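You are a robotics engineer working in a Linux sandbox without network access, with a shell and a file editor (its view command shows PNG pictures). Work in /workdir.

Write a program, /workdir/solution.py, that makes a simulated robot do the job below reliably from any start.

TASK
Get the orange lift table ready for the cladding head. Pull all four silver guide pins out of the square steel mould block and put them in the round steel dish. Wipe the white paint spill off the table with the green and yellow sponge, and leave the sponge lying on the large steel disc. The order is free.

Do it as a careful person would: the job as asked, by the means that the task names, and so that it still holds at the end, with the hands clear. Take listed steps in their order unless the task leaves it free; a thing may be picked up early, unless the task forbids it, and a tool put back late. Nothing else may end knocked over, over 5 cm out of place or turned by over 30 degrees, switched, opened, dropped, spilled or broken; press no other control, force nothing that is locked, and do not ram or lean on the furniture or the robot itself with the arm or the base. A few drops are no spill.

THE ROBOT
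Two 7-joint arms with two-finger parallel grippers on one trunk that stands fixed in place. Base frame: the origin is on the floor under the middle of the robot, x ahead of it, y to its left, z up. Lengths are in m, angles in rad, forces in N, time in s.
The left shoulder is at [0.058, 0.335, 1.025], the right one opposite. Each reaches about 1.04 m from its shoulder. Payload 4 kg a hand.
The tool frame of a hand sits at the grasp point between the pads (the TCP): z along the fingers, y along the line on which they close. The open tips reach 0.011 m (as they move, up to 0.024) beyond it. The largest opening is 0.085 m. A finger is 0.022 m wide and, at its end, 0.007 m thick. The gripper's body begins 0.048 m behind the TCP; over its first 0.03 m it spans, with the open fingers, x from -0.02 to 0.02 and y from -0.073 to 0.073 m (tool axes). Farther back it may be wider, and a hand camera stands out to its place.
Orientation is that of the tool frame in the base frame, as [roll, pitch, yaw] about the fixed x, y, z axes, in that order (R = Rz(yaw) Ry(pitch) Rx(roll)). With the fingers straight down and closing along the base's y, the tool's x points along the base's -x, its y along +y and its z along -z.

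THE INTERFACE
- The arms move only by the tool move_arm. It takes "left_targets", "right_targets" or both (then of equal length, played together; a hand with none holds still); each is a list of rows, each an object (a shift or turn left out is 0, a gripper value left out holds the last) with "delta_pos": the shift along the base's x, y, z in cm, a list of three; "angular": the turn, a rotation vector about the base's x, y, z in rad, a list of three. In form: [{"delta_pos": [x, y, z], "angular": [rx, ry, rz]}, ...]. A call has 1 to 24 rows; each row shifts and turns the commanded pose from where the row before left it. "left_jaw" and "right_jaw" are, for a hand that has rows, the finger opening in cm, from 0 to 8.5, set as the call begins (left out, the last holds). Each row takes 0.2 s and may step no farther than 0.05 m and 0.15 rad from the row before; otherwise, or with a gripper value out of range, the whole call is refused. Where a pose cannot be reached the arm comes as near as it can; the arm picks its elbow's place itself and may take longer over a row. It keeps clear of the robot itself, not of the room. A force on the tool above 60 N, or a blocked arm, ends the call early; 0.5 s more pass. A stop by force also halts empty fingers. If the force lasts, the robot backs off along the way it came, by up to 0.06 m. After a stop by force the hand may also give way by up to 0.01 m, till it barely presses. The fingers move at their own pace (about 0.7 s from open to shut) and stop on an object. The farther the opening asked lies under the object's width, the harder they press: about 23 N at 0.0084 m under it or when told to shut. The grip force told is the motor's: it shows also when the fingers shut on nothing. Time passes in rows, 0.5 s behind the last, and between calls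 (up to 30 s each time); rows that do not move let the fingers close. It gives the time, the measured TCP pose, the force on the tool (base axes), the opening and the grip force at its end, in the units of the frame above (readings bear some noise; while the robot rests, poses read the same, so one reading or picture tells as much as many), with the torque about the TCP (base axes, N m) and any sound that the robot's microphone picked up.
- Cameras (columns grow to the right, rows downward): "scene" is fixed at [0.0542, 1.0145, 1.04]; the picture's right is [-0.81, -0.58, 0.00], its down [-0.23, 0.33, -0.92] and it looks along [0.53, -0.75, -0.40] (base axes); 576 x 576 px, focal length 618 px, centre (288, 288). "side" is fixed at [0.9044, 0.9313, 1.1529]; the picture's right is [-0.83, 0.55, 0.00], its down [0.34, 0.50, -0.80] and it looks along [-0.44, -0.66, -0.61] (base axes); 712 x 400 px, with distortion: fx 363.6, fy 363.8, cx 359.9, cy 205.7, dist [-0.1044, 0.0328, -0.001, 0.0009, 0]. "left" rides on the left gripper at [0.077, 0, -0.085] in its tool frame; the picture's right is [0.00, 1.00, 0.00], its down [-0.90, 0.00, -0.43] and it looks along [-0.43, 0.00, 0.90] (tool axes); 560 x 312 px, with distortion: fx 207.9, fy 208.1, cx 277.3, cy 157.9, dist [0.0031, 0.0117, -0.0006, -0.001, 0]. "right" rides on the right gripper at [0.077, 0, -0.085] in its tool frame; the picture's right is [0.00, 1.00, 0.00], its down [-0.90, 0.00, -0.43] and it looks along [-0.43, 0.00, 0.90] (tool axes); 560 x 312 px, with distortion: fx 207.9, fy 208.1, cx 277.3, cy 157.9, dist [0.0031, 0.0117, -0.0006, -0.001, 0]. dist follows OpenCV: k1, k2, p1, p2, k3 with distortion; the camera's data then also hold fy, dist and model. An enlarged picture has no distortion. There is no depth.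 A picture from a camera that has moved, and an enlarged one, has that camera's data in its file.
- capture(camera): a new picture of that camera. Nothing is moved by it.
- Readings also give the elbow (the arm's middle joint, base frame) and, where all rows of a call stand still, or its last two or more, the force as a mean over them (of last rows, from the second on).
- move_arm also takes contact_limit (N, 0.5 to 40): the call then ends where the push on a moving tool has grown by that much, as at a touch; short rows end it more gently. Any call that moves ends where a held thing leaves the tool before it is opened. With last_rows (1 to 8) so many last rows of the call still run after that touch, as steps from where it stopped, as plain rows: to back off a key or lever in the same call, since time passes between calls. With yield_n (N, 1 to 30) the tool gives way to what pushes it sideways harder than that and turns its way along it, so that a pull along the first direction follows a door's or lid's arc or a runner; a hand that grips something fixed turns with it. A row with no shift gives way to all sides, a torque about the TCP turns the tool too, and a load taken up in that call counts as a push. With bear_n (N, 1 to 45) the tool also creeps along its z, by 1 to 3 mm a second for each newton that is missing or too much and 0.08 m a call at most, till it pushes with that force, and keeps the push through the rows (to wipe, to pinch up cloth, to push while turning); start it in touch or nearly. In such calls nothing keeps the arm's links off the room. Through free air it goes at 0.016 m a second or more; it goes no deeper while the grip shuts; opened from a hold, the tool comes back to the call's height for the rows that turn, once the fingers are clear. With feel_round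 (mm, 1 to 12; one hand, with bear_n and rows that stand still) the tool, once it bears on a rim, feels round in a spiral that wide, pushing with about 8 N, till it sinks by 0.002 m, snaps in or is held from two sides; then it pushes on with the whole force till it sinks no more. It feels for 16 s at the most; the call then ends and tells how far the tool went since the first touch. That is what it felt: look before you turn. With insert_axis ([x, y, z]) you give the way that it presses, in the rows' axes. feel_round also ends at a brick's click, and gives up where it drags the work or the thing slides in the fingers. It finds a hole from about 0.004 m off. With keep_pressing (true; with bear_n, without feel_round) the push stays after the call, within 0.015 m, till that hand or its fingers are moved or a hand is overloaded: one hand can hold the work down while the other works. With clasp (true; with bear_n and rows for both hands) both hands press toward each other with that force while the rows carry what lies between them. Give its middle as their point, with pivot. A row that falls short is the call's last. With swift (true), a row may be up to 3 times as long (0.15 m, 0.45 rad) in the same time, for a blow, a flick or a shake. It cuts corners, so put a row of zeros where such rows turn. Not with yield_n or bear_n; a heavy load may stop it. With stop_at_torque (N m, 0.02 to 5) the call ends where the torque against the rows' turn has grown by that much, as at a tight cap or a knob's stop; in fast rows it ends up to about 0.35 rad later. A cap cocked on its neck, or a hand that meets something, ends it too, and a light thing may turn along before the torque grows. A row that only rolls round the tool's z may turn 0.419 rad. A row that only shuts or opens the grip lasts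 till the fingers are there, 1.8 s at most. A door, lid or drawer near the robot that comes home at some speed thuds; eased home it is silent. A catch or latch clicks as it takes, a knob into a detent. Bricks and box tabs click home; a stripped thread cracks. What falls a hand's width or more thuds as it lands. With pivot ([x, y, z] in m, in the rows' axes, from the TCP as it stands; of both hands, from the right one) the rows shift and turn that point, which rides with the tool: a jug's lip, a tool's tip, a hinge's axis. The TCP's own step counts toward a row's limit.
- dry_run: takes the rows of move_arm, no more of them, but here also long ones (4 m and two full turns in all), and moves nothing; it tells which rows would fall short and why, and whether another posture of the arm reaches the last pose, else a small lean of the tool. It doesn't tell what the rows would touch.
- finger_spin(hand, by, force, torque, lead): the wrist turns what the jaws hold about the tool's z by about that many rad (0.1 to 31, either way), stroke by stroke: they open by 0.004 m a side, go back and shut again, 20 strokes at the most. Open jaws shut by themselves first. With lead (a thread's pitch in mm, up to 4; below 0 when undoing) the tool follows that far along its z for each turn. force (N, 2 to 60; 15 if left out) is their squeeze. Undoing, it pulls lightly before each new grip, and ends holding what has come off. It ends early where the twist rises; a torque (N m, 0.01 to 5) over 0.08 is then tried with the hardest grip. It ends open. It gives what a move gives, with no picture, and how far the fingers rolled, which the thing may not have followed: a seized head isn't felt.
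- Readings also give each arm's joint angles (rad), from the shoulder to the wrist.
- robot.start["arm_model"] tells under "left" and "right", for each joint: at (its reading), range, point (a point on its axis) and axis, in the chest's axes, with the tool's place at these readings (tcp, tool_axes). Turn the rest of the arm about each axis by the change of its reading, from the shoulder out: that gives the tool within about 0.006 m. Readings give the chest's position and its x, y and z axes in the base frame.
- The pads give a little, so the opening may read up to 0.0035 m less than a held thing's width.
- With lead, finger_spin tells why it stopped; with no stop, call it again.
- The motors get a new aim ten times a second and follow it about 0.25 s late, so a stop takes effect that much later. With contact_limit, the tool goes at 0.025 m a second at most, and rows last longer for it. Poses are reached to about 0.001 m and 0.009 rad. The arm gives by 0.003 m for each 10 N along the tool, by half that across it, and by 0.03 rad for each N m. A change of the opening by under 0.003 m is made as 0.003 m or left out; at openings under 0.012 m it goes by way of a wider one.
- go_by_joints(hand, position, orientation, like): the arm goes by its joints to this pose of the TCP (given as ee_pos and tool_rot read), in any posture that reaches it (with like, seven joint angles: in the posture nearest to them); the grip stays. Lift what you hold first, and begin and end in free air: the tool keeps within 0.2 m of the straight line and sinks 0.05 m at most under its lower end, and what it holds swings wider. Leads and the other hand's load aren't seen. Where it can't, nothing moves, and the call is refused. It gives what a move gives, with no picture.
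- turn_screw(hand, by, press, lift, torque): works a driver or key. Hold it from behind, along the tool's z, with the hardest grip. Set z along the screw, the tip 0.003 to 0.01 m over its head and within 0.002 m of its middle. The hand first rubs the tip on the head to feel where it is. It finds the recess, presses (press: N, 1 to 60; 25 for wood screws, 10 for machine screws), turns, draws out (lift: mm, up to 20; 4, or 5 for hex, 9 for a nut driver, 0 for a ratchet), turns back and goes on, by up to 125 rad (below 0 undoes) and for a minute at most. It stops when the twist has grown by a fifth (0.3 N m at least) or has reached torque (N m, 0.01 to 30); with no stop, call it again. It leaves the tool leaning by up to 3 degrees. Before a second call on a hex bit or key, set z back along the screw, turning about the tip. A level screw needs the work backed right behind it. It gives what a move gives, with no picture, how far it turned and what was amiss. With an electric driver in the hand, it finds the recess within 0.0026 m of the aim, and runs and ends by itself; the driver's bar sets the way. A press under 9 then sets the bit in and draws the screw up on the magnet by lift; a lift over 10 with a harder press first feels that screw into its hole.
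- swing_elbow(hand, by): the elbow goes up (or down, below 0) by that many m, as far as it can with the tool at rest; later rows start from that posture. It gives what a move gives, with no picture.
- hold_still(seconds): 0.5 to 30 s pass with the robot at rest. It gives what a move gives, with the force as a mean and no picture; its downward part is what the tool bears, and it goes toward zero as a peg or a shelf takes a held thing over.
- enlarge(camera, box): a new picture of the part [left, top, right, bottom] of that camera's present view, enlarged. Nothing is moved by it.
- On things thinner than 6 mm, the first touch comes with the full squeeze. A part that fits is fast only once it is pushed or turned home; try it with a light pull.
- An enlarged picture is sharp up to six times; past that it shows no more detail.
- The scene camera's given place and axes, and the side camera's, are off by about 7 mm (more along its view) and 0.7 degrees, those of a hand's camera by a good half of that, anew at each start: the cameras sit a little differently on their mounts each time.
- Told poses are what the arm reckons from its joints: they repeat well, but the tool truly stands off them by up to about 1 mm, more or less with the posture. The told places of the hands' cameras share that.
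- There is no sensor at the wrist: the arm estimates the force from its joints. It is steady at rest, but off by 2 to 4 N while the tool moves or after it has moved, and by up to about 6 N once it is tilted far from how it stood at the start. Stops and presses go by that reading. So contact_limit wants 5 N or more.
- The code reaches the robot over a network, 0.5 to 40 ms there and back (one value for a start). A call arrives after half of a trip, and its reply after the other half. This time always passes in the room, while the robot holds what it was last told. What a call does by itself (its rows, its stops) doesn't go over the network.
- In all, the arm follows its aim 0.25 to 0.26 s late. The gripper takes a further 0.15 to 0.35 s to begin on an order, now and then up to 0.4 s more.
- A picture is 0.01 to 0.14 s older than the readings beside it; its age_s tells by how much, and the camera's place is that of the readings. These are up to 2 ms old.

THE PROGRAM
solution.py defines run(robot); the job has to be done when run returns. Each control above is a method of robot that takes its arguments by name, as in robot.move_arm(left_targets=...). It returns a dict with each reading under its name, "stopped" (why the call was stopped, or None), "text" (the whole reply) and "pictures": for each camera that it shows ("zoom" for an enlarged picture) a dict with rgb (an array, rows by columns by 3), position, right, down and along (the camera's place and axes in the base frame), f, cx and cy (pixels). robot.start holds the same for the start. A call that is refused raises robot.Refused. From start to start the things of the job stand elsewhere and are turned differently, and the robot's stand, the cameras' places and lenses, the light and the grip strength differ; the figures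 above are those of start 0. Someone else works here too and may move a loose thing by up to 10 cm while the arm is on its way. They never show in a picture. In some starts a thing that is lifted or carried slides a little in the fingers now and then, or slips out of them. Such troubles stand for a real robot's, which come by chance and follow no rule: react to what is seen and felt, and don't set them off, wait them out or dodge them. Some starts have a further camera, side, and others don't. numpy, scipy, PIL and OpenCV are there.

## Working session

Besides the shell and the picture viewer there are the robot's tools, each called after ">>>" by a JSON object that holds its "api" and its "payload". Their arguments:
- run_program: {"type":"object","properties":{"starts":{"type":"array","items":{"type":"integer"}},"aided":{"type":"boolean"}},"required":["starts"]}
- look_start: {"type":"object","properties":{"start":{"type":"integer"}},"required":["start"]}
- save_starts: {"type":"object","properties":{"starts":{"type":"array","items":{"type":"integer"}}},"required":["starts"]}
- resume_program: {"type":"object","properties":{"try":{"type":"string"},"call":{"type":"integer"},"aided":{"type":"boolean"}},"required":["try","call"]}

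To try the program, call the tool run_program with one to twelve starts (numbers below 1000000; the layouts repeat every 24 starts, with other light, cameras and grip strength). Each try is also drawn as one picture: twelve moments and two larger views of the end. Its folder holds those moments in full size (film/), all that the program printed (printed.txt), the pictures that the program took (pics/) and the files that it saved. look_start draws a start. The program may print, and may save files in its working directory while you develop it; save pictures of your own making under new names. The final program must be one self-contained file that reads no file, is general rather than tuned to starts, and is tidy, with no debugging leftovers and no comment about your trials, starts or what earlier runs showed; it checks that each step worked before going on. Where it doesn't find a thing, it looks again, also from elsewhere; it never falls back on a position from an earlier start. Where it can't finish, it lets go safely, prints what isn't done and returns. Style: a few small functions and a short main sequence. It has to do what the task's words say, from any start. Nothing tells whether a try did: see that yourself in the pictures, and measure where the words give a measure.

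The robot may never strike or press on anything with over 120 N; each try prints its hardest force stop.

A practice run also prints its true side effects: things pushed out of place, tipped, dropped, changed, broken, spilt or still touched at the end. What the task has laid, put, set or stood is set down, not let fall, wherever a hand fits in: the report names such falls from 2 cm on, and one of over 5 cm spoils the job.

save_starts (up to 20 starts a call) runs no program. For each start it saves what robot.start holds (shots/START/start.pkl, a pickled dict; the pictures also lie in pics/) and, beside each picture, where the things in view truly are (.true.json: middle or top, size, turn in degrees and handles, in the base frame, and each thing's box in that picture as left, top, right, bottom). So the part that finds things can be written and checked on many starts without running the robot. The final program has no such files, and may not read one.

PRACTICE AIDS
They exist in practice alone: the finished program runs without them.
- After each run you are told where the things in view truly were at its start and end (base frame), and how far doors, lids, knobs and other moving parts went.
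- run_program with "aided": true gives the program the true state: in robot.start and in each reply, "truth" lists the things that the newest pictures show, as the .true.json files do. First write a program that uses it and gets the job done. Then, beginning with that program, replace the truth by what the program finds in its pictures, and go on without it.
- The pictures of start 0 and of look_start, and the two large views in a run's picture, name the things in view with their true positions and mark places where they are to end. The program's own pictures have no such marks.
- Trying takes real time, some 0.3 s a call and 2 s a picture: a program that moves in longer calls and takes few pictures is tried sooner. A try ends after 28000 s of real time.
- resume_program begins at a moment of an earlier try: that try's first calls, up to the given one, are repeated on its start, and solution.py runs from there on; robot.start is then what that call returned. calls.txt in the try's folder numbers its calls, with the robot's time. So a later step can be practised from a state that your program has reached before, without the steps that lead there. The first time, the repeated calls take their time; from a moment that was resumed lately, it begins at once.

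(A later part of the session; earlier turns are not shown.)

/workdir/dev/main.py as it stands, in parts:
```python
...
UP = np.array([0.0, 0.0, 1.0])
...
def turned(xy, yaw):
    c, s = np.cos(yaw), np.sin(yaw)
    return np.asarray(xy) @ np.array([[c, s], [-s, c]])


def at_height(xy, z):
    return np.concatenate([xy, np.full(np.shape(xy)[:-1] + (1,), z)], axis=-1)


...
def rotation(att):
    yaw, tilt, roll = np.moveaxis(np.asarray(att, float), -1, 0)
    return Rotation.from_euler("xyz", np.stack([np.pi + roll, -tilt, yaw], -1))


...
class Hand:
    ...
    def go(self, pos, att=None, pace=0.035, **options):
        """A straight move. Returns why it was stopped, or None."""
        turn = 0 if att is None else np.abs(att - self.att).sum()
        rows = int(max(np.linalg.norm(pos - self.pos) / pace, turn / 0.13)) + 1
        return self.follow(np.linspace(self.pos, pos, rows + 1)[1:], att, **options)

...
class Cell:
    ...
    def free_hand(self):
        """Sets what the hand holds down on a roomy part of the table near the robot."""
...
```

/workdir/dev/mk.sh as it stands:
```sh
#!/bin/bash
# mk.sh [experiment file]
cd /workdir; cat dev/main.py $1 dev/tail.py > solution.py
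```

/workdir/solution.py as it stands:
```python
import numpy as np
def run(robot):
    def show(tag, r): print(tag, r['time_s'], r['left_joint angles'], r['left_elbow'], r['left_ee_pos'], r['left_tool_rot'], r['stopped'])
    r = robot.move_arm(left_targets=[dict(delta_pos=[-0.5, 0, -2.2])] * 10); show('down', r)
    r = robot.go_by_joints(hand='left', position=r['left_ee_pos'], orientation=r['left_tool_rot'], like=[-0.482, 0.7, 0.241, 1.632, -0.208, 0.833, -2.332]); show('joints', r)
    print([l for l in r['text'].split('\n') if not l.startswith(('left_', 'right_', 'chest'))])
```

```bash
cd /workdir; sed -n 1,420p dev/main.py
```

```text
"""Gets the lift table ready: guide pins into the dish, spill wiped, sponge on the disc.

The left arm does the work and finds everything with its own camera. An attitude of the
hand is (yaw, tilt, roll): yaw is the heading of its camera side, and tilt swings the
fingers from straight down toward that heading. Lengths are in m, angles in rad.
"""
from dataclasses import dataclass, replace
from itertools import product
from typing import Callable

import cv2
import numpy as np
from scipy.ndimage import map_coordinates
from scipy.optimize import minimize
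from scipy.spatial import cKDTree
from scipy.spatial.transform import Rotation

UP = np.array([0.0, 0.0, 1.0])
SHOULDER = np.array([0.058, 0.335, 1.025])
WRIST_TO_TCP = 0.31
CAMERA_PLACE = np.array([0.077, 0.0, -0.085])   # in the tool frame
CAMERA_PITCH = 0.445                            # between its axis and the tool's z
FINGER_LINE = 0.06                              # the fingers show from this far under its axis on
RIGHT_HAND_REST = np.array([0.33, -0.30, 0.92])
OPEN = 0.085
TRAVEL_HEIGHT = 0.145                           # of the TCP over the table
TRIES = 6

PIN_INSET, PIN_TOP, PIN_TILT = 0.022, 0.078, 0.52
HEAD_IN_HAND = np.array([0.002, 0.0, 0.013])    # the middle of a held pin's head, in the tool frame
HEAD_WHEN_LAID = np.array([0.012, 0.0, 0.034])  # from the middle of its lane, as its other end touches
LANES = 0.031, -0.031, 0.011, -0.011            # side by side in the dish
DISH_FLOOR = 0.014                              # over the table
DISH_PLAY = 0.04                                # how far it may be moved
DISH_GRAIN = 0.0005
SPONGE_OPENING, SPONGE_JAW, WIPE_FORCE = 0.075, 0.04, 8
PAINT_GRAIN, SPECK = 0.0015, 6e-5                # a speck (m2) is a drop or a scratch, no spill


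class Trouble(Exception):
    """A step did not work."""


# ---------------------------------------------------------------- the things and their looks

def redness(rgb):
    return (rgb[..., 0] - rgb[..., 1]) / (rgb[..., 0] + 5)


def steel(rgb):
    return np.clip((0.48 - redness(rgb)) / 0.16, 0, 1)


def orange(rgb):
    return 1 - steel(rgb)


def green(rgb):
    r, g, b = np.moveaxis(rgb, -1, 0)
    return np.clip(((g - r) / (g + 5) - 0.1) / 0.15, 0, 1) * np.clip((b / (g + 5) - 0.2) / 0.1, 0, 1)


def yellow(rgb):
    return steel(rgb) * np.clip((0.74 - rgb[..., 2] / (rgb[..., 1] + 5)) / 0.1, 0, 1)


def grey(rgb):
    """Steel as against the table, the sponge and the paint."""
    dull = np.clip((1 - rgb[..., 0] / np.percentile(rgb[..., 0], 70)) / 0.1, 0, 1)
    return steel(rgb) * (1 - green(rgb)) * dull


def sharpness(rgb):
    slope = np.linalg.norm(np.gradient(cv2.GaussianBlur(np.log(rgb + 15), (0, 0), 1), axis=(0, 1)), axis=(0, 3))
    return slope / (slope + 0.06)


def brightness(rgb):
    return np.log(rgb[..., 1] + 15)


def edge(d):
    return -d * np.exp(-d * d)


def dark_line(d):
    return (2 * d * d - 1) * np.exp(-d * d)


def blank_within(d):
    return np.exp(-d * d) - 0.3 * (d < -1.6)


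@dataclass(eq=False)
class Thing:
    """A prism whose top is a rounded rectangle; `pos` is the middle of that top."""
    name: str
    half: tuple
    corner: float
    height: float
    colour: Callable = steel
    profile: Callable = edge      # how the colour runs across the outline
    grain: float = 0.003          # the detail at which the outline is sought
    least: float = 0.55           # the contrast at which it counts as seen
    taper: float = 0.0            # by how much the wall draws in at the foot
    pos: np.ndarray = None
    yaw: float = 0.0
    contrast: float = 0.0

    @property
    def is_round(self):
        return self.corner == self.half[0]

    def distance(self, xy):
        """Signed distance of points from the outline, seen from above."""
        q = np.abs(turned(xy - self.pos[:2], -self.yaw)) - self.half + self.corner
        return np.linalg.norm(np.maximum(q, 0), axis=-1) + np.minimum(q.max(-1), 0) - self.corner

    def gap(self, points):
        return np.maximum(self.distance(points[..., :2]), points[..., 2] - self.pos[2])


TABLE = Thing("table", (0.348, 0.241), 0.005, 0.0, orange, grain=0.008, least=0.35)
BLOCK = Thing("mould block", (0.1, 0.09), 0.002, 0.05)
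DISH = Thing("dish", (0.075, 0.075), 0.075, 0.042, taper=0.014)
DISC = Thing("disc", (0.066, 0.066), 0.066, 0.022)
SPONGE = Thing("sponge", (0.045, 0.03), 0.008, 0.032, green, least=0.5)
PIN_HEAD = Thing("pin", (0.0102, 0.0102), 0.0102, 0.058, sharpness, blank_within, 0.0005, 0.35)
LYING_PIN = Thing("pin", (0.029, 0.0085), 0.002, 0.009, grey, grain=0.002, least=0.4)
PIN_ON_BLOCK = Thing("pin", (0.028, 0.0075), 0.002, 0.009, brightness, dark_line, 0.0015, 0.2)


def turned(xy, yaw):
    c, s = np.cos(yaw), np.sin(yaw)
    return np.asarray(xy) @ np.array([[c, s], [-s, c]])


def at_height(xy, z):
    return np.concatenate([xy, np.full(np.shape(xy)[:-1] + (1,), z)], axis=-1)


def heading(offset):
    return np.arctan2(offset[..., 1], offset[..., 0])


def grid(radius, step):
    line = np.arange(-int(radius / step), int(radius / step) + 1) * step
    return np.stack(np.meshgrid(line, line), -1)


def ground(picture, z):
    """The place at this height that each pixel shows."""
    v, u = np.indices(picture["rgb"].shape[:2])[..., None] + 0.5
    rays = picture["f"] * picture["along"] + (u - picture["cx"]) * picture["right"] + (v - picture["cy"]) * picture["down"]
    return picture["position"][:2] + rays[..., :2] * (z - picture["position"][2]) / np.minimum(rays[..., 2:], -1e-3)


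def masked(picture, surface, covers=(), margin=0.006):
    """The picture, marked to count only on that surface where neither the covers nor the fingers hide it."""
    mask = surface.distance(ground(picture, surface.pos[2])) < -margin
    mask[max(int(picture["cy"] + FINGER_LINE * picture["f"]), 0):] = False
    for thing, part in product(covers, (0, 0.5, 1)):
        mask &= thing.distance(ground(picture, thing.pos[2] - part * thing.height)) > 0.005 - part * thing.taper
    return {**picture, "mask": mask}


def sample(picture, layer, points):
    """A layer of the picture where these points show; NaN outside the picture and its mask."""
    ray = points - picture["position"]
    scale = picture["f"] / np.maximum(ray @ picture["along"], 1e-3)
    pixel = [picture["cy"] + scale * (ray @ picture["down"]) - 0.5,
             picture["cx"] + scale * (ray @ picture["right"]) - 0.5]
    return map_coordinates(np.where(picture.get("mask", True), layer, np.nan), pixel, order=1, cval=np.nan)


def outline_kernel(thing, yaw):
    """Places round a thing's middle, with weights for the two sides of its outline."""
    xy = grid(np.hypot(*thing.half) + 4 * thing.grain, thing.grain)
    weight = thing.profile(replace(thing, pos=np.zeros(3), yaw=yaw).distance(xy) / (1.7 * thing.grain))
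    sides = [np.where(side > 0.02, side, 0).astype("f4") for side in (weight, -weight)]
    return xy, [side / side.sum() for side in sides]


def contrast(view, sides, weigh):
    """The contrast across the part of an outline that shows. It fades where that part is small."""
    shown = [weigh(np.isfinite(view).astype("f4"), side) + 1e-3 for side in sides]
    inner, outer = [weigh(np.nan_to_num(view), side) / part for side, part in zip(sides, shown)]
    return (inner - outer) * np.minimum(np.minimum(*shown) / 0.45, 1)


def match(picture, thing, centre, radius, heights):
    """The thing where its outline fits the picture best, or None if it fits nowhere.

    Given several heights, it also tells the height from the size that the thing shows."""
    blur = 0.5 * thing.grain * picture["f"] / np.linalg.norm(picture["position"] - [*centre[:2], heights[0]])
    layer = cv2.GaussianBlur(thing.colour(picture["rgb"].astype("f4")), (0, 0), blur)
    xy = centre[:2] + grid(radius + np.hypot(*thing.half), thing.grain)
    near = np.linalg.norm(xy - centre[:2], axis=-1) < radius
    yaws = [0.0] if thing.is_round else np.arange(0, np.pi, 0.07)
    kernels = [outline_kernel(thing, yaw)[1] for yaw in yaws]
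    best, guess = -np.inf, None
    for z in heights:
        view = sample(picture, layer, at_height(xy, z))
        for yaw, sides in zip(yaws, kernels):
            score = contrast(view, sides, lambda a, b: cv2.filter2D(a, -1, b, borderType=cv2.BORDER_CONSTANT))[near]
            if score.max() > best:
                best, guess = score.max(), np.array([*xy[near][score.argmax()], z, yaw])

    offsets, sides = outline_kernel(thing, 0.0)
    steps = thing.grain * np.array([1, 1, 3 * (len(heights) > 1), (len(yaws) > 1) / thing.half[0]])

    def misfit(change):
        x, y, z, yaw = guess + steps * change
        return -contrast(sample(picture, layer, at_height(turned(offsets, yaw) + [x, y], z)), sides, np.vdot)

    fit = minimize(misfit, np.zeros(4), method="Nelder-Mead",
                   options=dict(initial_simplex=np.eye(5, 4), xatol=0.02, fatol=1e-4))
    pose = guess + steps * fit.x
    TRACE('match', thing.name, pose, -fit.fun, best)
    return replace(thing, pos=pose[:3], yaw=pose[3], contrast=-fit.fun) if min(best + 0.1, -fit.fun) > thing.least else None


# ---------------------------------------------------------------- the hand

def rotation(att):
    yaw, tilt, roll = np.moveaxis(np.asarray(att, float), -1, 0)
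    return Rotation.from_euler("xyz", np.stack([np.pi + roll, -tilt, yaw], -1))


def in_reach(pos, att):
    wrist = pos - WRIST_TO_TCP * rotation(att).apply(UP) - SHOULDER
    return ((np.linalg.norm(wrist, axis=-1) < 0.722) & (np.linalg.norm(wrist[..., :2], axis=-1) > 0.27)
            & (np.abs(att[0] - heading(wrist)) < 2.1))


def hand_points(opening):
    """Points all over the fingers, knuckles, body and camera, in the tool frame."""
    y = opening / 2
    boxes = [(-0.011, 0.011, y, y + 0.007, 0.0, 0.023), (-0.011, 0.011, y, y + 0.013, -0.012, 0.012),
             (-0.02, 0.02, y, y + 0.032, -0.04, -0.016), (-0.02, 0.02, 0.0, 0.073, -0.08, -0.048),
             (-0.055, -0.033, 0.0, 0.016, -0.124, -0.083), (0.065, 0.095, 0.0, 0.014, -0.115, -0.082),
             (-0.036, 0.08, 0.0, 0.04, -0.16, -0.125)]
    side = np.array([p for b in boxes for p in product(np.linspace(*b[:2], 3), np.linspace(*b[2:4], 3), b[4:])])
    return np.vstack([side, side * [1, -1, 1]])


class Hand:
    """The left hand and its camera."""

    def __init__(self, robot):
        self.robot, self.reading = robot, robot.start
        self.lens = robot.start["pictures"]["left"]
        self.mount_error = np.zeros(3)

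    @property
    def pos(self):
        return np.array(self.reading["left_ee_pos"])

    @property
    def att(self):
        """The yaw is counted on as the wrist is wound, so that no turn runs into its stop."""
        roll, pitch, yaw = self.reading["left_tool_rot"]
        joints = self.reading["left_joint angles"]
        wound = -joints[0] - joints[6]
        return np.array([wound + (yaw - wound + np.pi) % (2 * np.pi) - np.pi, -pitch, roll % (2 * np.pi) - np.pi])

    @property
    def holding(self):
        return self.reading["left_gripper_force"] > 2 and self.reading["left_width"] > 0.008

    def follow(self, points, att=None, **options):
        """Goes through the points, one a row. Returns why it was stopped, or None."""
        shifts = np.diff([self.pos, *points], axis=0) * 100
        turns = rotation(np.linspace(self.att, self.att if att is None else att, len(points) + 1))
        turns = (turns[1:] * turns[:-1].inv()).as_rotvec()
        rows = [dict(delta_pos=s.tolist(), angular=t.tolist()) for s, t in zip(shifts, turns)]
        for first in range(0, len(rows), 24):
            self.reading = self.robot.move_arm(left_targets=rows[first:first + 24], **options)
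            if self.reading["stopped"]:
                break
        return self.reading["stopped"]

    def go(self, pos, att=None, pace=0.035, **options):
        """A straight move. Returns why it was stopped, or None."""
        turn = 0 if att is None else np.abs(att - self.att).sum()
        rows = int(max(np.linalg.norm(pos - self.pos) / pace, turn / 0.13)) + 1
        return self.follow(np.linspace(self.pos, pos, rows + 1)[1:], att, **options)

    def reach(self, pos, att=None, **options):
        """A straight move that has to arrive."""
        stopped = self.go(pos, att, **options)
        if stopped or np.linalg.norm(self.pos - pos) > 0.01:
            raise Trouble(stopped or "the hand did not arrive")

    def jaw(self, opening):
        self.reading = self.robot.move_arm(left_targets=[{}, {}], left_jaw=opening * 100)

    def picture(self, sight, spread):
        """An enlarged picture round the line `sight` rad above the camera's axis."""
        rows, columns = self.lens["rgb"].shape[:2]
        f, cx, cy = self.lens["f"], self.lens["cx"], self.lens["cy"]
        wide = f * np.tan(spread) / np.cos(sight)
        box = [cx - wide, cy - f * np.tan(sight + spread), cx + wide, cy - f * np.tan(sight - spread)]
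        box = np.clip(box, 0, [columns, rows, columns, rows]).astype(int).tolist()
        picture = dict(self.robot.enlarge(camera="left", box=box)["pictures"]["zoom"])
        picture["position"] = picture["position"] + rotation(self.att).apply(self.mount_error)
        return picture


# ---------------------------------------------------------------- the work place

@dataclass
class Load:
    """How the hand has to stand to set down what it holds."""
    tilt: float
    offset: np.ndarray    # of the TCP from the middle of the load's foot, at yaw 0
    opening: float        # that frees it
    leeway: float = 0.022  # by how much it may touch early


class Cell:
    """The table and what stands on it, as last seen, and the hand's ways about it."""

    def __init__(self, robot):
        self.hand = Hand(robot)
        self.table = self.load = self.spill = self.dish_view = None
        self.seen = {}       # the things, by name
        self.pins = []       # as they stand in the block
        self.dish_shift = np.zeros(2)

    @property
    def level(self):
        return self.table.pos[2]

    def things(self, but=None):
        return [thing for thing in self.seen.values() if thing.name != but]

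    def clearance(self, pos, att, points, but=None):
        """How far these points of the tool frame would be from the nearest thing."""
        points = np.asarray(pos)[..., None, :] + rotation(att).apply(points)
        return np.min([thing.gap(points).min(-1) for thing in self.things(but)], axis=0)

    def choose(self, grips, but=None):
        """The first (place, attitude, opening) that is in reach and leaves the hand room, else the roomiest."""
        grips = [grip for grip in grips if in_reach(*grip[:2])]
        room = [min(self.clearance(pos, att, hand_points(opening), but), 0.0035) for pos, att, opening in grips]
        if not grips or max(room) < -0.002:
            raise Trouble("there is no way to get the hand there")
        return grips[int(np.argmax(room))]

    def rise(self):
        if self.table and self.hand.pos[2] < self.level + TRAVEL_HEIGHT - 0.01:
            self.hand.reach(at_height(self.hand.pos[:2], self.level + TRAVEL_HEIGHT), pace=0.02)

    def travel(self, pos, att):
        """Goes to the pose, or to travel height over it, passing above all things."""
        self.rise()
        safe = self.level + TRAVEL_HEIGHT if self.table else self.hand.pos[2]
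        self.hand.reach(at_height(pos[:2], max(pos[2], safe)), np.asarray(att, float))

    def look(self, target, radius, distance=0.33, sight=0.23, turn=0.0, slant=0.0):
        """A picture of a place, from as nearly above it (or that slant) as the arm reaches."""
        lean = CAMERA_PITCH - sight
        line = CAMERA_PLACE + distance * np.array([-np.sin(lean), 0, np.cos(lean)])
        for more in sorted(np.arange(-0.7, 0.71, 0.05), key=abs):
            att = np.array([heading(target - SHOULDER) + turn, lean + slant + more, 0])
            pos = target - rotation(att).apply(line)
            if in_reach(pos, att):
                self.travel(pos, att)
                return self.hand.picture(sight, np.arctan(radius / distance))
        raise Trouble("the camera cannot be brought there")

    def overviews(self):
        """A picture of the whole table, then closer ones of its quarters."""
        for part in (0, 0), *product((0.5, -0.5), repeat=2):
            place = self.table.pos + at_height(turned(np.multiply(part, self.table.half), self.table.yaw), 0)
            across = (self.table.yaw - heading(place - SHOULDER)) % np.pi - np.pi / 2
            yield self.look(place, *((0.18, 0.48, 0.29) if any(part) else (0.45, 0.65, 0.29)), turn=across)

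    def spot_sponge(self, picture, centre, radius):
        """The sponge may lie on another thing, and with either side up."""
        for colour in green, yellow:
            rough = match(picture, replace(SPONGE, colour=colour), centre, radius,
                          self.level + SPONGE.height + np.array([0, 0.02, 0.045]))
            if rough:
                under = [thing.pos[2] for thing in self.things() if thing.distance(rough.pos[:2]) < 0]
                return match(picture, rough, rough.pos, 0.03, [max([self.level, *under]) + SPONGE.height]) or rough
        return None

    def spot(self, thing, picture, centre, radius):
        """Seeks a loose thing in a picture and notes where it is."""
        self.seen.pop(thing.name, None)
        if thing is SPONGE:
            found = self.spot_sponge(masked(picture, self.table), centre, radius)
        else:
            found = match(masked(picture, self.table, self.things()), thing, centre, radius, [self.level + thing.height])
        if found:
            self.seen[thing.name] = found
        return found

    def survey(self, *wanted):
        for picture in self.overviews():
            wanted = [thing for thing in wanted if not self.spot(thing, picture, self.table.pos, 0.42)]
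            if not wanted:
                break

    def find(self, thing, **view):
        """Looks closely at a loose thing, and follows it up if it has been moved."""
        for _ in range(4):
            if thing.name not in self.seen:
                self.survey(thing)
            known = self.seen.get(thing.name)
            if not known:
                break
            found = self.spot(thing, self.look(known.pos, 0.15, **view), known.pos, 0.13)
            if found and np.linalg.norm(found.pos - known.pos) < 0.03:
                return found
            if not found:
                self.spot(thing, self.look(known.pos, 0.22, 0.45, 0.38), known.pos, 0.2)
        raise Trouble(f"the {thing.name} was not found")
```

```bash
cd /workdir; sed -n 420,830p dev/main.py; cat dev/x4.py; cat dev/t10.py
```

```text
        raise Trouble(f"the {thing.name} was not found")

    def come_round(self, pos, att, opening):
        """Comes down gently, so that the open fingers stand on either side of a thing."""
        self.hand.jaw(opening)
        self.travel(pos, att)
        self.hand.reach(pos, att, pace=0.005, contact_limit=12)

    def take(self, thing, load, squeeze=0.0):
        """Shuts the fingers on the thing and lifts it a little."""
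        self.load = load
        self.hand.jaw(squeeze)
        if not self.hand.holding or self.hand.go(self.hand.pos + 0.04 * UP, pace=0.005, contact_limit=30) or not self.hand.holding:
            self.hand.jaw(load.opening)
            raise Trouble(f"the {thing.name} did not come along")
        self.seen.pop(thing.name, None)

    def lower(self, pos, att):
        """Brings the load down to where it should touch, or to a touch that a second try confirms."""
        self.travel(pos, att)
        self.hand.go(pos + 0.03 * UP, att, pace=0.005, contact_limit=12)
        for _ in range(4):
            before = self.hand.pos[2]
            stopped = self.hand.holding and self.hand.go(pos - 0.005 * UP, att, pace=0.004, contact_limit=6)
            if not stopped or before - self.hand.pos[2] < 0.002 or self.hand.pos[2] < pos[2] + 0.003:
                break
        if not self.hand.holding:
            raise Trouble("the thing slipped out of the fingers")
        if self.hand.pos[2] > pos[2] + self.load.leeway:
            self.load.leeway = 0.045      # the same touch after a new look means that the load hangs low
            raise Trouble("something is in the way")

    def set_down(self, place, lane=0.0, into=None):
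        """Sets the load down with its foot on that place, or by `lane` to the side of it."""
        load = self.load
        yaws = heading(place - SHOULDER) + np.array(sorted(np.arange(-1.5, 1.51, 0.3), key=abs))
        grips = [(place + at_height(turned(load.offset[:2] + [0, lane], yaw), load.offset[2]),
                  np.array([yaw, load.tilt + more, 0]), load.opening) for more in (0, 0.1, 0.2, 0.3) for yaw in yaws]
        self.lower(*self.choose(grips, but=into)[:2])
        self.hand.jaw(load.opening)
        self.rise()

    def free_hand(self):
        """Sets what the hand holds down on a roomy part of the table near the robot."""
        if self.hand.holding:
            xy = self.table.pos[:2] + grid(0.4, 0.02).reshape(-1, 2)
            room = [-self.table.distance(xy)] + [thing.distance(xy) for thing in self.things()]
            if self.spill is not None:
                room.append(np.linalg.norm(xy - self.spill[:2], axis=1) - 0.05)
            best = np.argmax(np.minimum(np.min(room, axis=0), 0.08) - 0.05 * np.linalg.norm(xy - SHOULDER[:2], axis=1))
            self.set_down(at_height(xy[best], self.level))
        self.rise()


# ---------------------------------------------------------------- getting the bearings

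def park_right_hand(hand):
    shift = (RIGHT_HAND_REST - hand.reading["right_ee_pos"]) * 100
    hand.reading = hand.robot.move_arm(right_targets=[dict(delta_pos=(shift / 16).tolist())] * 16)


def find_table(cell):
    """Looks down in front of the shoulder, and from there to either side. Returns the block."""
    for side in 0.0, -0.25, 0.25:
        place = SHOULDER + [0.5, side, -0.5]
        picture = cell.look(place, 0.6, 0.6)
        table = match(picture, TABLE, place, 0.35, place[2] + np.arange(-0.2, 0.21, 0.025))
        block = table and match(masked(picture, table), BLOCK, table.pos, 0.35,
                                table.pos[2] + BLOCK.height + np.arange(-0.04, 0.041, 0.02))
        if block:
            cell.table = table
            return block
    raise Trouble("the table with the mould block was not found")


def calibrate(cell, block):
    """Views of the block from several sides give its true place, the table's height and the camera's offset."""
    terms, places = [], []
    for turn, slant in (0, 0), (1.5, -0.35), (0, 0.4), (-1.5, -0.35), (0, -0.35):
        picture = cell.look(block.pos, 0.16, turn=turn, slant=slant)
        seen = match(picture, BLOCK, block.pos, 0.05, block.pos[2] + np.arange(-0.02, 0.021, 0.01))
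        if seen:
            block = seen
            terms.append(np.hstack([np.eye(3), -rotation(cell.hand.att).as_matrix()]))
            places.append(seen.pos)
    if len(places) < 4:
        raise Trouble("the mould block could not be measured")
    solution = np.linalg.lstsq(np.vstack(terms), np.hstack(places), rcond=None)[0]
    TRACE('calib', solution, np.vstack(terms) @ solution - np.hstack(places))
    cell.hand.mount_error += solution[3:]
    cell.seen[BLOCK.name] = replace(block, pos=solution[:3])
    cell.table.pos[2] = solution[2] - BLOCK.height
    cell.table = match(next(cell.overviews()), TABLE, cell.table.pos, 0.04, [cell.level]) or cell.table


def note_pins(cell):
    """The pins stand in the block's corners. The one nearest to the dish comes first."""
    block = cell.seen[BLOCK.name]
    corners = block.pos[:2] + turned(np.subtract(BLOCK.half, PIN_INSET) * list(product((1, -1), repeat=2)), block.yaw)
    corners = sorted(corners, key=lambda xy: np.linalg.norm(xy - cell.seen.get(DISH.name, block).pos[:2]))
    cell.pins = [replace(PIN_HEAD, name=f"pin {k + 1}", pos=at_height(xy, cell.level + PIN_TOP))
                 for k, xy in enumerate(corners)]
    cell.seen.update({pin.name: pin for pin in cell.pins})


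def get_bearings(cell):
    park_right_hand(cell.hand)
    calibrate(cell, find_table(cell))
    cell.survey(DISH, DISC, SPONGE)
    note_pins(cell)


# ---------------------------------------------------------------- the pins

def see_head(cell, pin, radius, raised=0.0, turn=0.0):
    return match(cell.look(pin.pos, 0.05, turn=turn), pin, pin.pos, radius, [pin.pos[2] + raised])


def pull_pin(cell, head):
    """Takes an upright pin with the hand tilted, so that it can be laid down by tilting back."""
    yaws = heading(head.pos - SHOULDER) + np.array([0, 0.4, -0.4, 0.8, -0.8, 1.2, -1.2])
    atts = [np.array([yaw, PIN_TILT, 0]) for yaw in yaws]
    grips = [(head.pos - 0.005 * UP - rotation(att).apply(HEAD_IN_HAND), att, opening)
             for opening in (0.05, 0.034) for att in atts]
    cell.come_round(*cell.choose(grips, but=head.name))
    cell.take(head, Load(-PIN_TILT, HEAD_WHEN_LAID - rotation([0, -PIN_TILT, 0]).apply(HEAD_IN_HAND), 0.03))


def pin_grips(pin):
    """The ways to take a lying pin, the plainest first: across its shaft, else by its ends."""
    for opening, turn, play in (0.045, 0, 0.012), (0.028, 0, 0.018), (0.072, np.pi / 2, 0.006):
        for skew, tilt, shift, half in product((0, 0.2, -0.2), (0, 0.3, -0.3, 0.6, -0.6), (0, play, -play), range(-2, 2)):
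            att = np.array([pin.yaw + turn + skew + half * np.pi, tilt, 0])
            tips = pin.pos + at_height(turned([shift, 0], att[0] - skew), 0.011 * abs(np.sin(tilt)) - 0.005)
            yield tips - rotation(att).apply(0.023 * UP), att, opening


def pick_up_pin(cell, pin):
    """A pin that can only be taken by its ends is first moved into the open."""
    pos, att, opening = cell.choose(pin_grips(pin), but=pin.name)
    cell.come_round(pos, att, opening)
    by_ends = opening > 2 * pin.half[0]
    offset = at_height(turned((pos - pin.pos)[:2], -att[0]), pos[2] - pin.pos[2] + pin.height)
    cell.take(pin, Load(att[1], offset, opening if by_ends else 0.03))
    if by_ends:
        cell.free_hand()
        raise Trouble("the pin had to be moved into the open first")


def dish_room(cell, pin):
    """The shift of the dish that best clears a pin lying close to it, or None. All shifts add up to 4 cm at most."""
    dish = cell.seen[DISH.name]
    shifts = grid(DISH_PLAY, 0.005).reshape(-1, 2)
    goals = dish.pos[:2] + shifts[np.linalg.norm(shifts, axis=1) <= DISH_PLAY] - cell.dish_shift
    for thing in cell.things(but=DISH.name):
        goals = goals[thing.distance(goals) >= min(thing.distance(dish.pos[:2]), dish.half[0] + 0.005)]
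    goals = np.vstack([dish.pos[:2], goals[cell.table.distance(goals) < -0.045]])
    room = pin.distance(goals) - dish.half[0]
    return goals[room.argmax()] - dish.pos[:2] if room[0] < min(0.02, room.max() - 0.01) else None


def draw_dish(cell, shift):
    """Draws the dish along with the shut fingers hooked behind its rim."""
    dish = cell.seen[DISH.name]
    way = at_height(shift, 0) / np.linalg.norm(shift)
    hook = dish.pos + 0.05 * way + 0.017 * UP
    yaws = heading(hook - SHOULDER) + np.array([0, 0.5, -0.5, 1.0, -1.0, 1.5, -1.5])
    cell.come_round(*cell.choose([(hook, np.array([yaw, 0, 0]), 0.0) for yaw in yaws], but=DISH.name))
    cell.dish_shift += shift
    cell.dish_view = None
    cell.hand.reach(hook + 0.01 * way + at_height(shift, 0), pace=0.004, contact_limit=20)
    cell.hand.reach(cell.hand.pos - 0.005 * way)


def follow_block(cell):
    """Notes the new places if the block has been moved."""
    block = cell.seen[BLOCK.name]
    now = match(cell.look(block.pos, 0.2, 0.4, 0.3), BLOCK, block.pos, 0.13, [block.pos[2]])
    if now and np.linalg.norm(now.pos - block.pos) > 0.008:
        turn = (now.yaw - block.yaw + np.pi / 4) % (np.pi / 2) - np.pi / 4
        for pin in cell.pins:
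            pin.pos[:2] = now.pos[:2] + turned((pin.pos - block.pos)[:2], turn)
        cell.seen[BLOCK.name] = now
        raise Trouble("the mould block has been moved")


def seek_pin(cell, pictures, kind, surface, covers):
    """A pin that lies or stands on the surface, or None. A close look has to confirm it; the second peers under the dish."""
    for picture in pictures:
        rough = match(masked(picture, surface, covers), replace(kind, least=0.8 * kind.least), surface.pos,
                      np.hypot(*surface.half), [surface.pos[2] + kind.height])
        if not rough:
            continue
        to_dish = heading(cell.seen[DISH.name].pos - rough.pos) - heading(rough.pos - SHOULDER)
        for turn, slant in (0, 0), ((to_dish + np.pi / 2) % np.pi - np.pi / 2, 0.35 * np.sign(np.cos(to_dish))):
            close = cell.look(rough.pos, 0.07, turn=turn, slant=slant)
            in_holes = [pin for pin in cell.pins if pin.name in cell.seen]
            found = (match(masked(close, cell.table, in_holes), PIN_HEAD, rough.pos, 0.04, [surface.pos[2] + PIN_HEAD.height])
                     or match(masked(close, surface, covers), kind, rough.pos, 0.04, [rough.pos[2]]))
            if found:
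                return found
    return None


def find_fallen_pin(cell, pin):
    """Looks in the mouth of its hole, all over the block and all over the table."""
    follow_block(cell)
    cell.seen.pop(pin.name, None)
    block = cell.seen[BLOCK.name]
    views = (cell.look(block.pos, 0.17, 0.4, 0.3, slant=slant) for slant in (0, 0.3, -0.3))
    found = see_head(cell, pin, 0.04, raised=0.02) or seek_pin(cell, views, PIN_ON_BLOCK, block, cell.pins)
    if not found:
        for thing in DISC, SPONGE, DISH:
            cell.find(thing)
        found = seek_pin(cell, cell.overviews(), LYING_PIN, cell.table, cell.things())
        shift = found and dish_room(cell, found)
        if shift is not None:
            draw_dish(cell, shift)
            raise Trouble("the dish had to be drawn away from the pin")
    return found


def fetch_pin(cell, pin):
    """Takes the pin from its hole, or from where it has fallen outside the dish. Tells whether it was there."""
    cell.seen.pop(LYING_PIN.name, None)
    found = see_head(cell, pin, 0.01) or see_head(cell, pin, 0.01, turn=0.8) or find_fallen_pin(cell, pin)
    if found:
        cell.seen.setdefault(found.name, found)
        (pull_pin if found.is_round else pick_up_pin)(cell, found)
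    return bool(found)


def see_into_dish(cell):
    """A map of the sharp dark lines in the dish. Pins draw such lines, reflections do not."""
    dish = cell.find(DISH)
    picture = cell.look(dish.pos, 0.08)
    xy = grid(0.065, DISH_GRAIN)
    places = at_height(dish.pos[:2] + xy, cell.level + DISH_FLOOR + LYING_PIN.height)
    light = np.nan_to_num(sample(picture, brightness(picture["rgb"].astype("f4")), places), nan=5)
    lines = cv2.GaussianBlur(light, (0, 0), 5) - cv2.GaussianBlur(light, (0, 0), 2)
    return lines * (np.linalg.norm(xy, axis=-1) < 0.058)


def move_pin(cell, pin, lane):
    """Lays one pin in the dish and sees that it is there."""
    if cell.dish_view is None:
        cell.dish_view = see_into_dish(cell)
    if cell.hand.holding or fetch_pin(cell, pin):
        dish = cell.find(DISH, distance=0.2, slant=-0.73)
        cell.set_down(at_height(dish.pos[:2], cell.level + DISH_FLOOR), lane, into=DISH.name)
    view = see_into_dish(cell)
    new_lines = view - cv2.dilate(cell.dish_view, np.ones((7, 7))) > 0.06
    TRACE('dish change', new_lines.sum() * 0.25)
    if new_lines.sum() * DISH_GRAIN ** 2 < 1e-4:
        raise Trouble("the pin is not to be seen in the dish")
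    cell.dish_view = view


# ---------------------------------------------------------------- the spill and the sponge

def see_paint(cell, picture, centre, radius):
    """The places on the bare table that are whiter than the table, patch by patch."""
    picture = masked(picture, cell.table, cell.things(), 0.012)
    xy = centre[:2] + grid(radius, PAINT_GRAIN)
    r, g, b = [sample(picture, picture["rgb"][..., k].astype("f4"), at_height(xy, cell.level)) for k in range(3)]
    paint = r > 0.7 * np.nanmedian(r)
    for blue, least in (b / (r + 5), 0.15), (b / (g + 5), 0.08):
        paint &= blue > np.nanpercentile(blue, 30) + least
    count, labels = cv2.connectedComponents(cv2.morphologyEx(paint.astype("u1"), cv2.MORPH_OPEN, np.ones((3, 3))))
    TRACE('paint', sorted([int((labels == k).sum() * 2.25) for k in range(1, count)])[::-1][:8])
    return [xy[labels == k] for k in range(1, count) if np.sum(labels == k) * PAINT_GRAIN ** 2 > SPECK]


def find_spill(cell):
    """The middle of the largest patch of paint on the table."""
    for picture in cell.overviews():
        patches = see_paint(cell, picture, cell.table.pos, 0.42)
        if patches and max(map(len, patches)) * PAINT_GRAIN ** 2 > 10 * SPECK:
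            return at_height(max(patches, key=len).mean(0), cell.level)
    raise Trouble("no spill was found")


def paint_left(cell):
    """All the paint round the spill's place, seen over the front of what the hand may hold."""
    patches = see_paint(cell, cell.look(cell.spill, 0.12, 0.42, 0.38), cell.spill, 0.12)
    return np.vstack([np.empty((0, 2)), *patches])


def tilt_to_reach(place):
    for tilt in np.arange(0, 0.81, 0.1):
        if in_reach(place, [heading(place - SHOULDER), tilt, 0]):
            break
    return tilt


def take_sponge(cell):
    """Takes the sponge across its width, with the hand tilted as far as it needs to reach the disc."""
    tilt = tilt_to_reach(cell.find(DISC).pos + 0.03 * UP)
    sponge = cell.find(SPONGE)
    atts = product(sponge.yaw + np.pi * np.arange(-2, 2), np.arange(-0.3, 0.81, 0.1), (0, 0.12, -0.12, 0.24, -0.24))
    atts = sorted(map(np.array, atts), key=lambda a: abs(a[1] - tilt) + 3 * (a[1] < tilt - 0.05) + 20 * abs(a[2]) + 0.01 * abs(a[0]))
    pos, att, opening = cell.choose([(sponge.pos + 0.003 * UP, att, SPONGE_OPENING) for att in atts], but=SPONGE.name)
    cell.come_round(pos, att, opening)
    between = match(cell.hand.picture(0.0, 0.8), sponge, sponge.pos, 0.03, [sponge.pos[2]])
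    if not between or np.linalg.norm(between.pos - sponge.pos) > 0.01:
        raise Trouble("the sponge is not between the fingers")
    cell.take(sponge, Load(att[1], (SPONGE.height + 0.005) * UP, opening), SPONGE_JAW)


def plan_wipe(cell, paint):
    """An inward spiral over the paint that keeps the sponge and the hand off all things."""
    centre = (paint.min(0) + paint.max(0)) / 2
    angles = np.arange(0, 2 * np.pi, 0.2)
    ways = np.stack([np.cos(angles), np.sin(angles)], -1)
    rim = ways * np.maximum(((paint - centre) @ ways.T).max(0) - 0.008, 0.02)[:, None]
    turns = int(np.linalg.norm(rim, axis=1).max() / 0.032) + 1
    shrink = np.clip(np.linspace(1 + 1 / turns, 0.2, (turns + 1) * len(rim)), 0, 1)
    spiral = centre + np.tile(rim, (turns + 1, 1)) * shrink[:, None]
    places = at_height(centre + grid(np.abs(rim).max() + 0.05, 0.005).reshape(-1, 2), cell.level + 0.028)
    sole = at_height(grid(0.045, 0.015)[1:-1].reshape(-1, 2), -0.025)
    sole = rotation([0, cell.load.tilt, 0]).inv().apply(sole)
    plans = []
    for yaw in heading(places[0] - SHOULDER) + np.arange(-1.5, 1.51, 0.25):
        att = np.array([yaw, cell.load.tilt, 0])
        free = places[(cell.clearance(places, att, hand_points(SPONGE_JAW)) > 0.006) & (cell.clearance(places, att, sole) > 0.001)
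                      & (cell.table.distance(places[:, :2]) < -0.015) & in_reach(places, att)]
        if len(free):
            detour, nearest = cKDTree(free[:, :2]).query(spiral)
            plans.append((np.mean(detour ** 2), np.where(detour[:, None] < 0.004, spiral, free[nearest, :2]), att))
    if not plans:
        raise Trouble("there is no room to wipe")
    TRACE('wipe plan', [round(float(p[0]) ** 0.5, 4) for p in plans])
    return min(plans, key=lambda plan: plan[0])[1:]


def spaced(path, step):
    run = np.concatenate([[0], np.cumsum(np.linalg.norm(np.diff(path, axis=0), axis=1))])
    return np.stack([np.interp(np.arange(0, run[-1], step), run, path[:, k]) for k in (0, 1)], -1)


def wipe(cell, paint):
    """Goes over the paint slowly, so that it soaks in and is not pushed about, then twice more for the film."""
    spiral, att = plan_wipe(cell, paint)
    path = np.vstack([spaced(spiral, 0.004), spaced(spiral[::-1], 0.01), spaced(spiral, 0.01)])
    cell.lower(at_height(path[0], cell.level + cell.load.offset[2]), att)
    for first in range(0, len(path), 24):
        stopped = cell.hand.follow(at_height(path[first:first + 24], cell.hand.pos[2]), att,
                                   bear_n=WIPE_FORCE, insert_axis=[0, 0, -1])
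        if stopped or not cell.hand.holding:
            raise Trouble(stopped or "the sponge slipped out of the fingers")


def clear_spill(cell):
    if cell.spill is None:
        cell.spill = find_spill(cell)
    paint = paint_left(cell)
    if len(paint):
        if not cell.hand.holding:
            take_sponge(cell)
        wipe(cell, paint)
        if len(paint_left(cell)):
            raise Trouble("some paint is left")


def sponge_on_disc(cell):
    sponge, disc = cell.find(SPONGE), cell.find(DISC)
    return np.linalg.norm(sponge.pos[:2] - disc.pos[:2]) < 0.02


def leave_sponge(cell):
    if not cell.hand.holding:
        if sponge_on_disc(cell):
            return
        take_sponge(cell)
    disc = cell.find(DISC, distance=0.31, sight=0.39)
    cell.set_down(disc.pos)
    cell.seen[SPONGE.name] = replace(SPONGE, pos=disc.pos + SPONGE.height * UP)
    if not sponge_on_disc(cell):
        raise Trouble("the sponge does not lie in the middle of the disc")


# ---------------------------------------------------------------- the job

def attempt(cell, step, *details):
    """Tries a step until it works, each time from what is seen anew. Tells whether it did."""
    for tried in range(TRIES):
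        try:
            if tried == 2:      # a fresh grip may help
                cell.free_hand()
            step(cell, *details)
            return True
        except (Trouble, cell.hand.robot.Refused) as trouble:
            print(f"{step.__name__}: {trouble}")
            TRACE('TROUBLE', step.__name__, trouble)
    return False


def run(robot):
    cell = Cell(robot)
    if not attempt(cell, get_bearings):
        print("Not done: all of the job, as the table could not be made out.")
        return
    undone = {f"{pin.name} into the dish": (move_pin, pin, lane) for pin, lane in zip(cell.pins, LANES)}
    wiping = {"wiping up the spill": (clear_spill,), "leaving the sponge on the disc": (leave_sponge,)}
    for _ in range(2):      # the second round makes up for what failed and looks the table over
        steps, undone = {**undone, **wiping}, {}
        for name, step in steps.items():
            if not attempt(cell, *step):
                undone[name] = step
                attempt(cell, Cell.free_hand)
    print("Not done: " + ", ".join(undone) if undone else "Done.")

# ---- experiment: each pin is let go once, over its hole or on the way
_plain = run
def run(robot):
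    rng = np.random.default_rng(int(robot.start['left_ee_pos'][0] * 1e4) + int(robot.start['pictures']['left']['rgb'].sum()) % 1000)
    st = dict(plan=None, done=set())
    follow, take = Hand.follow, Cell.take
    def report(hand, what):
        hand.jaw(0.045)
        TRACE('DROP', what, hand.pos, [(t['centre'], t.get('tilt')) for t in hand.reading.get('truth', []) if t['name'] == 'guide pin'])
    def take2(self, thing, load, squeeze=0.0):
        st['plan'] = None
        take(self, thing, load, squeeze)
        if thing.name.startswith('pin ') and thing.name not in st['done']:
            st['done'].add(thing.name)
            if rng.random() < 0.45:
                d = turned([rng.uniform(0.0005, 0.005), 0], rng.uniform(0, 6.28))
                self.hand.go(self.hand.pos + [*d, rng.uniform(-0.003, 0.024)])
                self.hand.jaw(0.04); report(self.hand, 'hole')
                raise Trouble('let go over the hole')
            st['plan'] = rng.uniform(0.0, 0.8)
    def follow2(self, points, att=None, **options):
        if st['plan'] is not None and self.holding and not options and len(points) > 5:
            k = int(st['plan'] * len(points)); st['plan'] = None
            atts = np.linspace(self.att, att, len(points) + 1)[1:]
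            if k: follow(self, points[:k], atts[k - 1])
            n = min(k + 3, len(points))
            follow(self, points[k:n], atts[n - 1], left_jaw=4.5)
            report(self, 'way')
            return 'let go on the way'
        return follow(self, points, att, **options)
    Hand.follow, Cell.take = follow2, take2
    globals().update(clear_spill=lambda cell: None, leave_sponge=lambda cell: None)
    _plain(robot)
    robot.capture(camera='scene')
import sys; sys.path.insert(0,'dev')
from geo import *
from multiprocessing import Pool
def job(i):
    rng=np.random.default_rng(i); out=[]
    while len(out)<N:
        cell,_=make(i); k=rng.integers(0,4)
        for p in cell.pins[:k+1]: cell.seen.pop(p.name)
        block,dish=cell.seen[BLOCK.name],cell.seen[DISH.name]
        for _ in range(2000):
            xy=block.pos[:2]+rng.uniform(-0.3,0.3,2); yaw=rng.uniform(0,np.pi)
            ax=xy+turned(np.c_[np.linspace(-0.027,0.027,7),np.zeros(7)],yaw)
            d=[t.distance(ax).min()+t.taper*0.8 for t in cell.things()]
            if 0.009<min(d)<0.016 and cell.table.distance(xy)<-0.02 and (np.argmin(d)<2 or rng.random()<0.3): break
        pin=replace(LYING_PIN,pos=at_height(xy,0.524),yaw=yaw); res=[]
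        s=dish_room(cell,pin)
        if s is not None: dish.pos[:2]+=s
        under=dish.distance(ax).min()<0.008
        for rnd in 0,1:
            try: g=cell.choose(pin_grips(pin)); res.append('ends' if g[2]>0.06 else 'across')
            except Trouble: res.append('none')
            if res[0]!='none': res.append(res[0]); break
            for p in cell.pins: cell.seen.pop(p.name,None)
        out.append((i,cell.things()[int(np.argmin([t.distance(ax).min() for t in cell.things()]))].name,s is not None,bool(under),*res,np.round(xy,3).tolist(),round(yaw,2)))
    return out
N=10
if __name__=='__main__':
    from collections import Counter
    with Pool(2) as P: R=sum(P.map(job,[int(x.split('/')[1]) for x in sorted(glob.glob('shots/*'))][:24]),[])
    print(len(R),Counter(r[4] for r in R),Counter(r[5] for r in R),'dragged',sum(r[2] for r in R),'under',sum(r[3] for r in R))
    for r in R:
        if r[5]=='none' or r[3]: print(r)
```

```bash
cd /workdir; python3 - <<'E'
s=open('dev/main.py').read()
s=s.replace('''    def picture(self, sight, spread):''','''    def unwind(self):
        """Brings the arm back to the place and the posture in which it began."""
        first = self.robot.start
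        self.go(np.array(first["left_ee_pos"]))
        self.reading = self.robot.go_by_joints(hand="left", position=first["left_ee_pos"],
                                               orientation=first["left_tool_rot"], like=first["left_joint angles"])

    def picture(self, sight, spread):''')
s=s.replace('''            if tried == 2:      # a fresh grip may help
                cell.free_hand()
''','''            if tried == 2:      # a fresh grip and posture may help
                cell.free_hand()
                cell.hand.unwind()
''')
open('dev/main.py','w').write(s)
E
cat dev/geo.py; nproc; time python3 dev/t10.py
```

```text
import sys; sys.path.insert(0,'dev')
import builtins, json, glob, pickle
builtins.TRACE=lambda *a: None
from main import *
import main
class FakeRobot:
    def __init__(s,i): s.start=pickle.load(open(f'shots/{i}/start.pkl','rb'))
def truth(i):
    T={}
    for f in glob.glob(f'shots/{i}/pics/*.true.json'):
        for t in json.load(open(f))['things']: T[(t['name'],tuple(t['centre']))]=t
    return list(T.values())
def make(i,pins=True):
    cell=Cell(FakeRobot(i)); T=truth(i); g=lambda n:[t for t in T if t['name']==n]
    B=np.array(g('mould block')[0]['centre'])
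    cell.table=replace(TABLE,pos=B+[0.03,0.047,-0.025],yaw=np.pi/4)
    cell.seen[BLOCK.name]=replace(BLOCK,pos=B+[0,0,0.025],yaw=np.radians(48))
    for th,n in ((DISH,'steel parts dish'),(DISC,'large steel disc'),(SPONGE,'sponge')):
        t=g(n)[0]; yaw=0
        if n=='sponge':
            C=np.array(t['corners'])[:,:2]
            yaw=min(np.arange(0,np.pi,0.01),key=lambda y:np.abs(np.abs(turned(C-np.array(t['centre'][:2]),-y))-[0.045,0.03]).sum())
        cell.seen[th.name]=replace(th,pos=at_height(np.array(t['centre'][:2]),0.515+th.height),yaw=yaw)
    if pins: note_pins(cell)
    c=B[:2]+[0.535-0.569,0.418-0.209]
    g_=grid(0.06,0.002).reshape(-1,2); paint=c+turned(g_[(g_[:,0]/0.06)**2+(g_[:,1]/0.048)**2<1],np.pi/4)
    return cell,paint
2
240 Counter({'across': 175, 'ends': 49, 'none': 16}) Counter({'across': 175, 'ends': 49, 'none': 16}) dragged 49 under 0
(1, 'disc', False, False, 'none', 'none', [0.856, 0.358], 1.57)
(1, 'mould block', False, False, 'none', 'none', [0.69, 0.173], 1.2)
(10, 'mould block', False, False, 'none', 'none', [0.724, 0.226], 2.78)
(10, 'mould block', False, False, 'none', 'none', [0.659, 0.056], 0.11)
(11, 'mould block', False, False, 'none', 'none', [0.677, 0.166], 0.47)
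(13, 'mould block', False, False, 'none', 'none', [0.695, 0.116], 0.77)
(14, 'mould block', False, False, 'none', 'none', [0.731, 0.225], 2.83)
(19, 'mould block', False, False, 'none', 'none', [0.738, 0.137], 1.58)
(19, 'mould block', False, False, 'none', 'none', [0.74, 0.143], 1.62)
(20, 'mould block', False, False, 'none', 'none', [0.672, 0.16], 1.2)
(20, 'mould block', False, False, 'none', 'none', [0.682, 0.163], 0.4)
(23, 'mould block', False, False, 'none', 'none', [0.629, 0.121], 0.67)
(23, 'mould block', False, False, 'none', 'none', [0.684, 0.175], 0.54)
(3, 'mould block', False, False, 'none', 'none', [0.655, 0.144], 1.12)
(7, 'disc', False, False, 'none', 'none', [0.866, 0.442], 2.88)
(8, 'mould block', False, False, 'none', 'none', [0.729, 0.146], 0.51)
real	0m9.030s
user	0m17.430s
sys	0m0.224s
```

```bash
cd /workdir; cat > dev/t11.py <<'E'
import sys; sys.path.insert(0,'dev')
import t10
from geo import *
from multiprocessing import Pool
def pg(pin):
    for opening, turn, play in (0.045, 0, 0.012), (0.028, 0, 0.018), (0.072, np.pi / 2, 0.006):
        for skew, tilt, shift, half in product((0, 0.2, -0.2), TILTS, (0, play, -play), range(-2, 2)):
            att = np.array([pin.yaw + turn + skew + half * np.pi, tilt, 0])
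            tips = pin.pos + at_height(turned([shift, 0], att[0] - skew), 0.011 * abs(np.sin(tilt)) - 0.005)
            yield tips - rotation(att).apply(0.023 * UP), att, opening
TILTS=eval(sys.argv[1])
t10.pin_grips=pg
if __name__=='__main__':
    from collections import Counter
    with Pool(2) as P: R=sum(P.map(t10.job,[int(x.split('/')[1]) for x in sorted(glob.glob('shots/*'))][:24]),[])
    print(len(R),Counter(r[4] for r in R))
    for r in R:
        if r[5]=='none' or r[3]: print(r)
E
python3 dev/t11.py "(0,0.3,-0.3,0.6,-0.6,0.15,-0.15,0.45,-0.45)"
```

```text
240 Counter({'across': 176, 'ends': 55, 'none': 9})
(1, 'disc', False, False, 'none', 'none', [0.856, 0.358], 1.57)
(1, 'mould block', False, False, 'none', 'none', [0.69, 0.173], 1.2)
(10, 'mould block', False, False, 'none', 'none', [0.659, 0.056], 0.11)
(13, 'mould block', False, False, 'none', 'none', [0.695, 0.116], 0.77)
(14, 'mould block', False, False, 'none', 'none', [0.731, 0.225], 2.83)
(19, 'mould block', False, False, 'none', 'none', [0.738, 0.137], 1.58)
(19, 'mould block', False, False, 'none', 'none', [0.74, 0.143], 1.62)
(7, 'disc', False, False, 'none', 'none', [0.866, 0.442], 2.88)
(8, 'mould block', False, False, 'none', 'none', [0.729, 0.146], 0.51)
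```

```bash
cd /workdir; python3 - <<'E'
s=open('dev/main.py').read()
s=s.replace('''    for opening, turn, play in (0.045, 0, 0.012), (0.028, 0, 0.018), (0.072, np.pi / 2, 0.006):
        for skew, tilt, shift, half in product((0, 0.2, -0.2), (0, 0.3, -0.3, 0.6, -0.6), (0, play, -play), range(-2, 2)):
''','''    tilts = sorted(0.15 * np.arange(-4, 5), key=abs)
    for opening, turn, play in (0.045, 0, 0.012), (0.028, 0, 0.018), (0.072, np.pi / 2, 0.006):
        for skew, tilt, shift, half in product((0, 0.2, -0.2), tilts, (0, play, -play), range(-2, 2)):
''')
open('dev/main.py','w').write(s)
E
python3 dev/t10.py | head -1; dev/mk.sh dev/x4.py; python3 -m py_compile solution.py
```

```text
240 Counter({'across': 176, 'ends': 55, 'none': 9}) Counter({'across': 176, 'ends': 55, 'none': 9}) dragged 49 under 0
```

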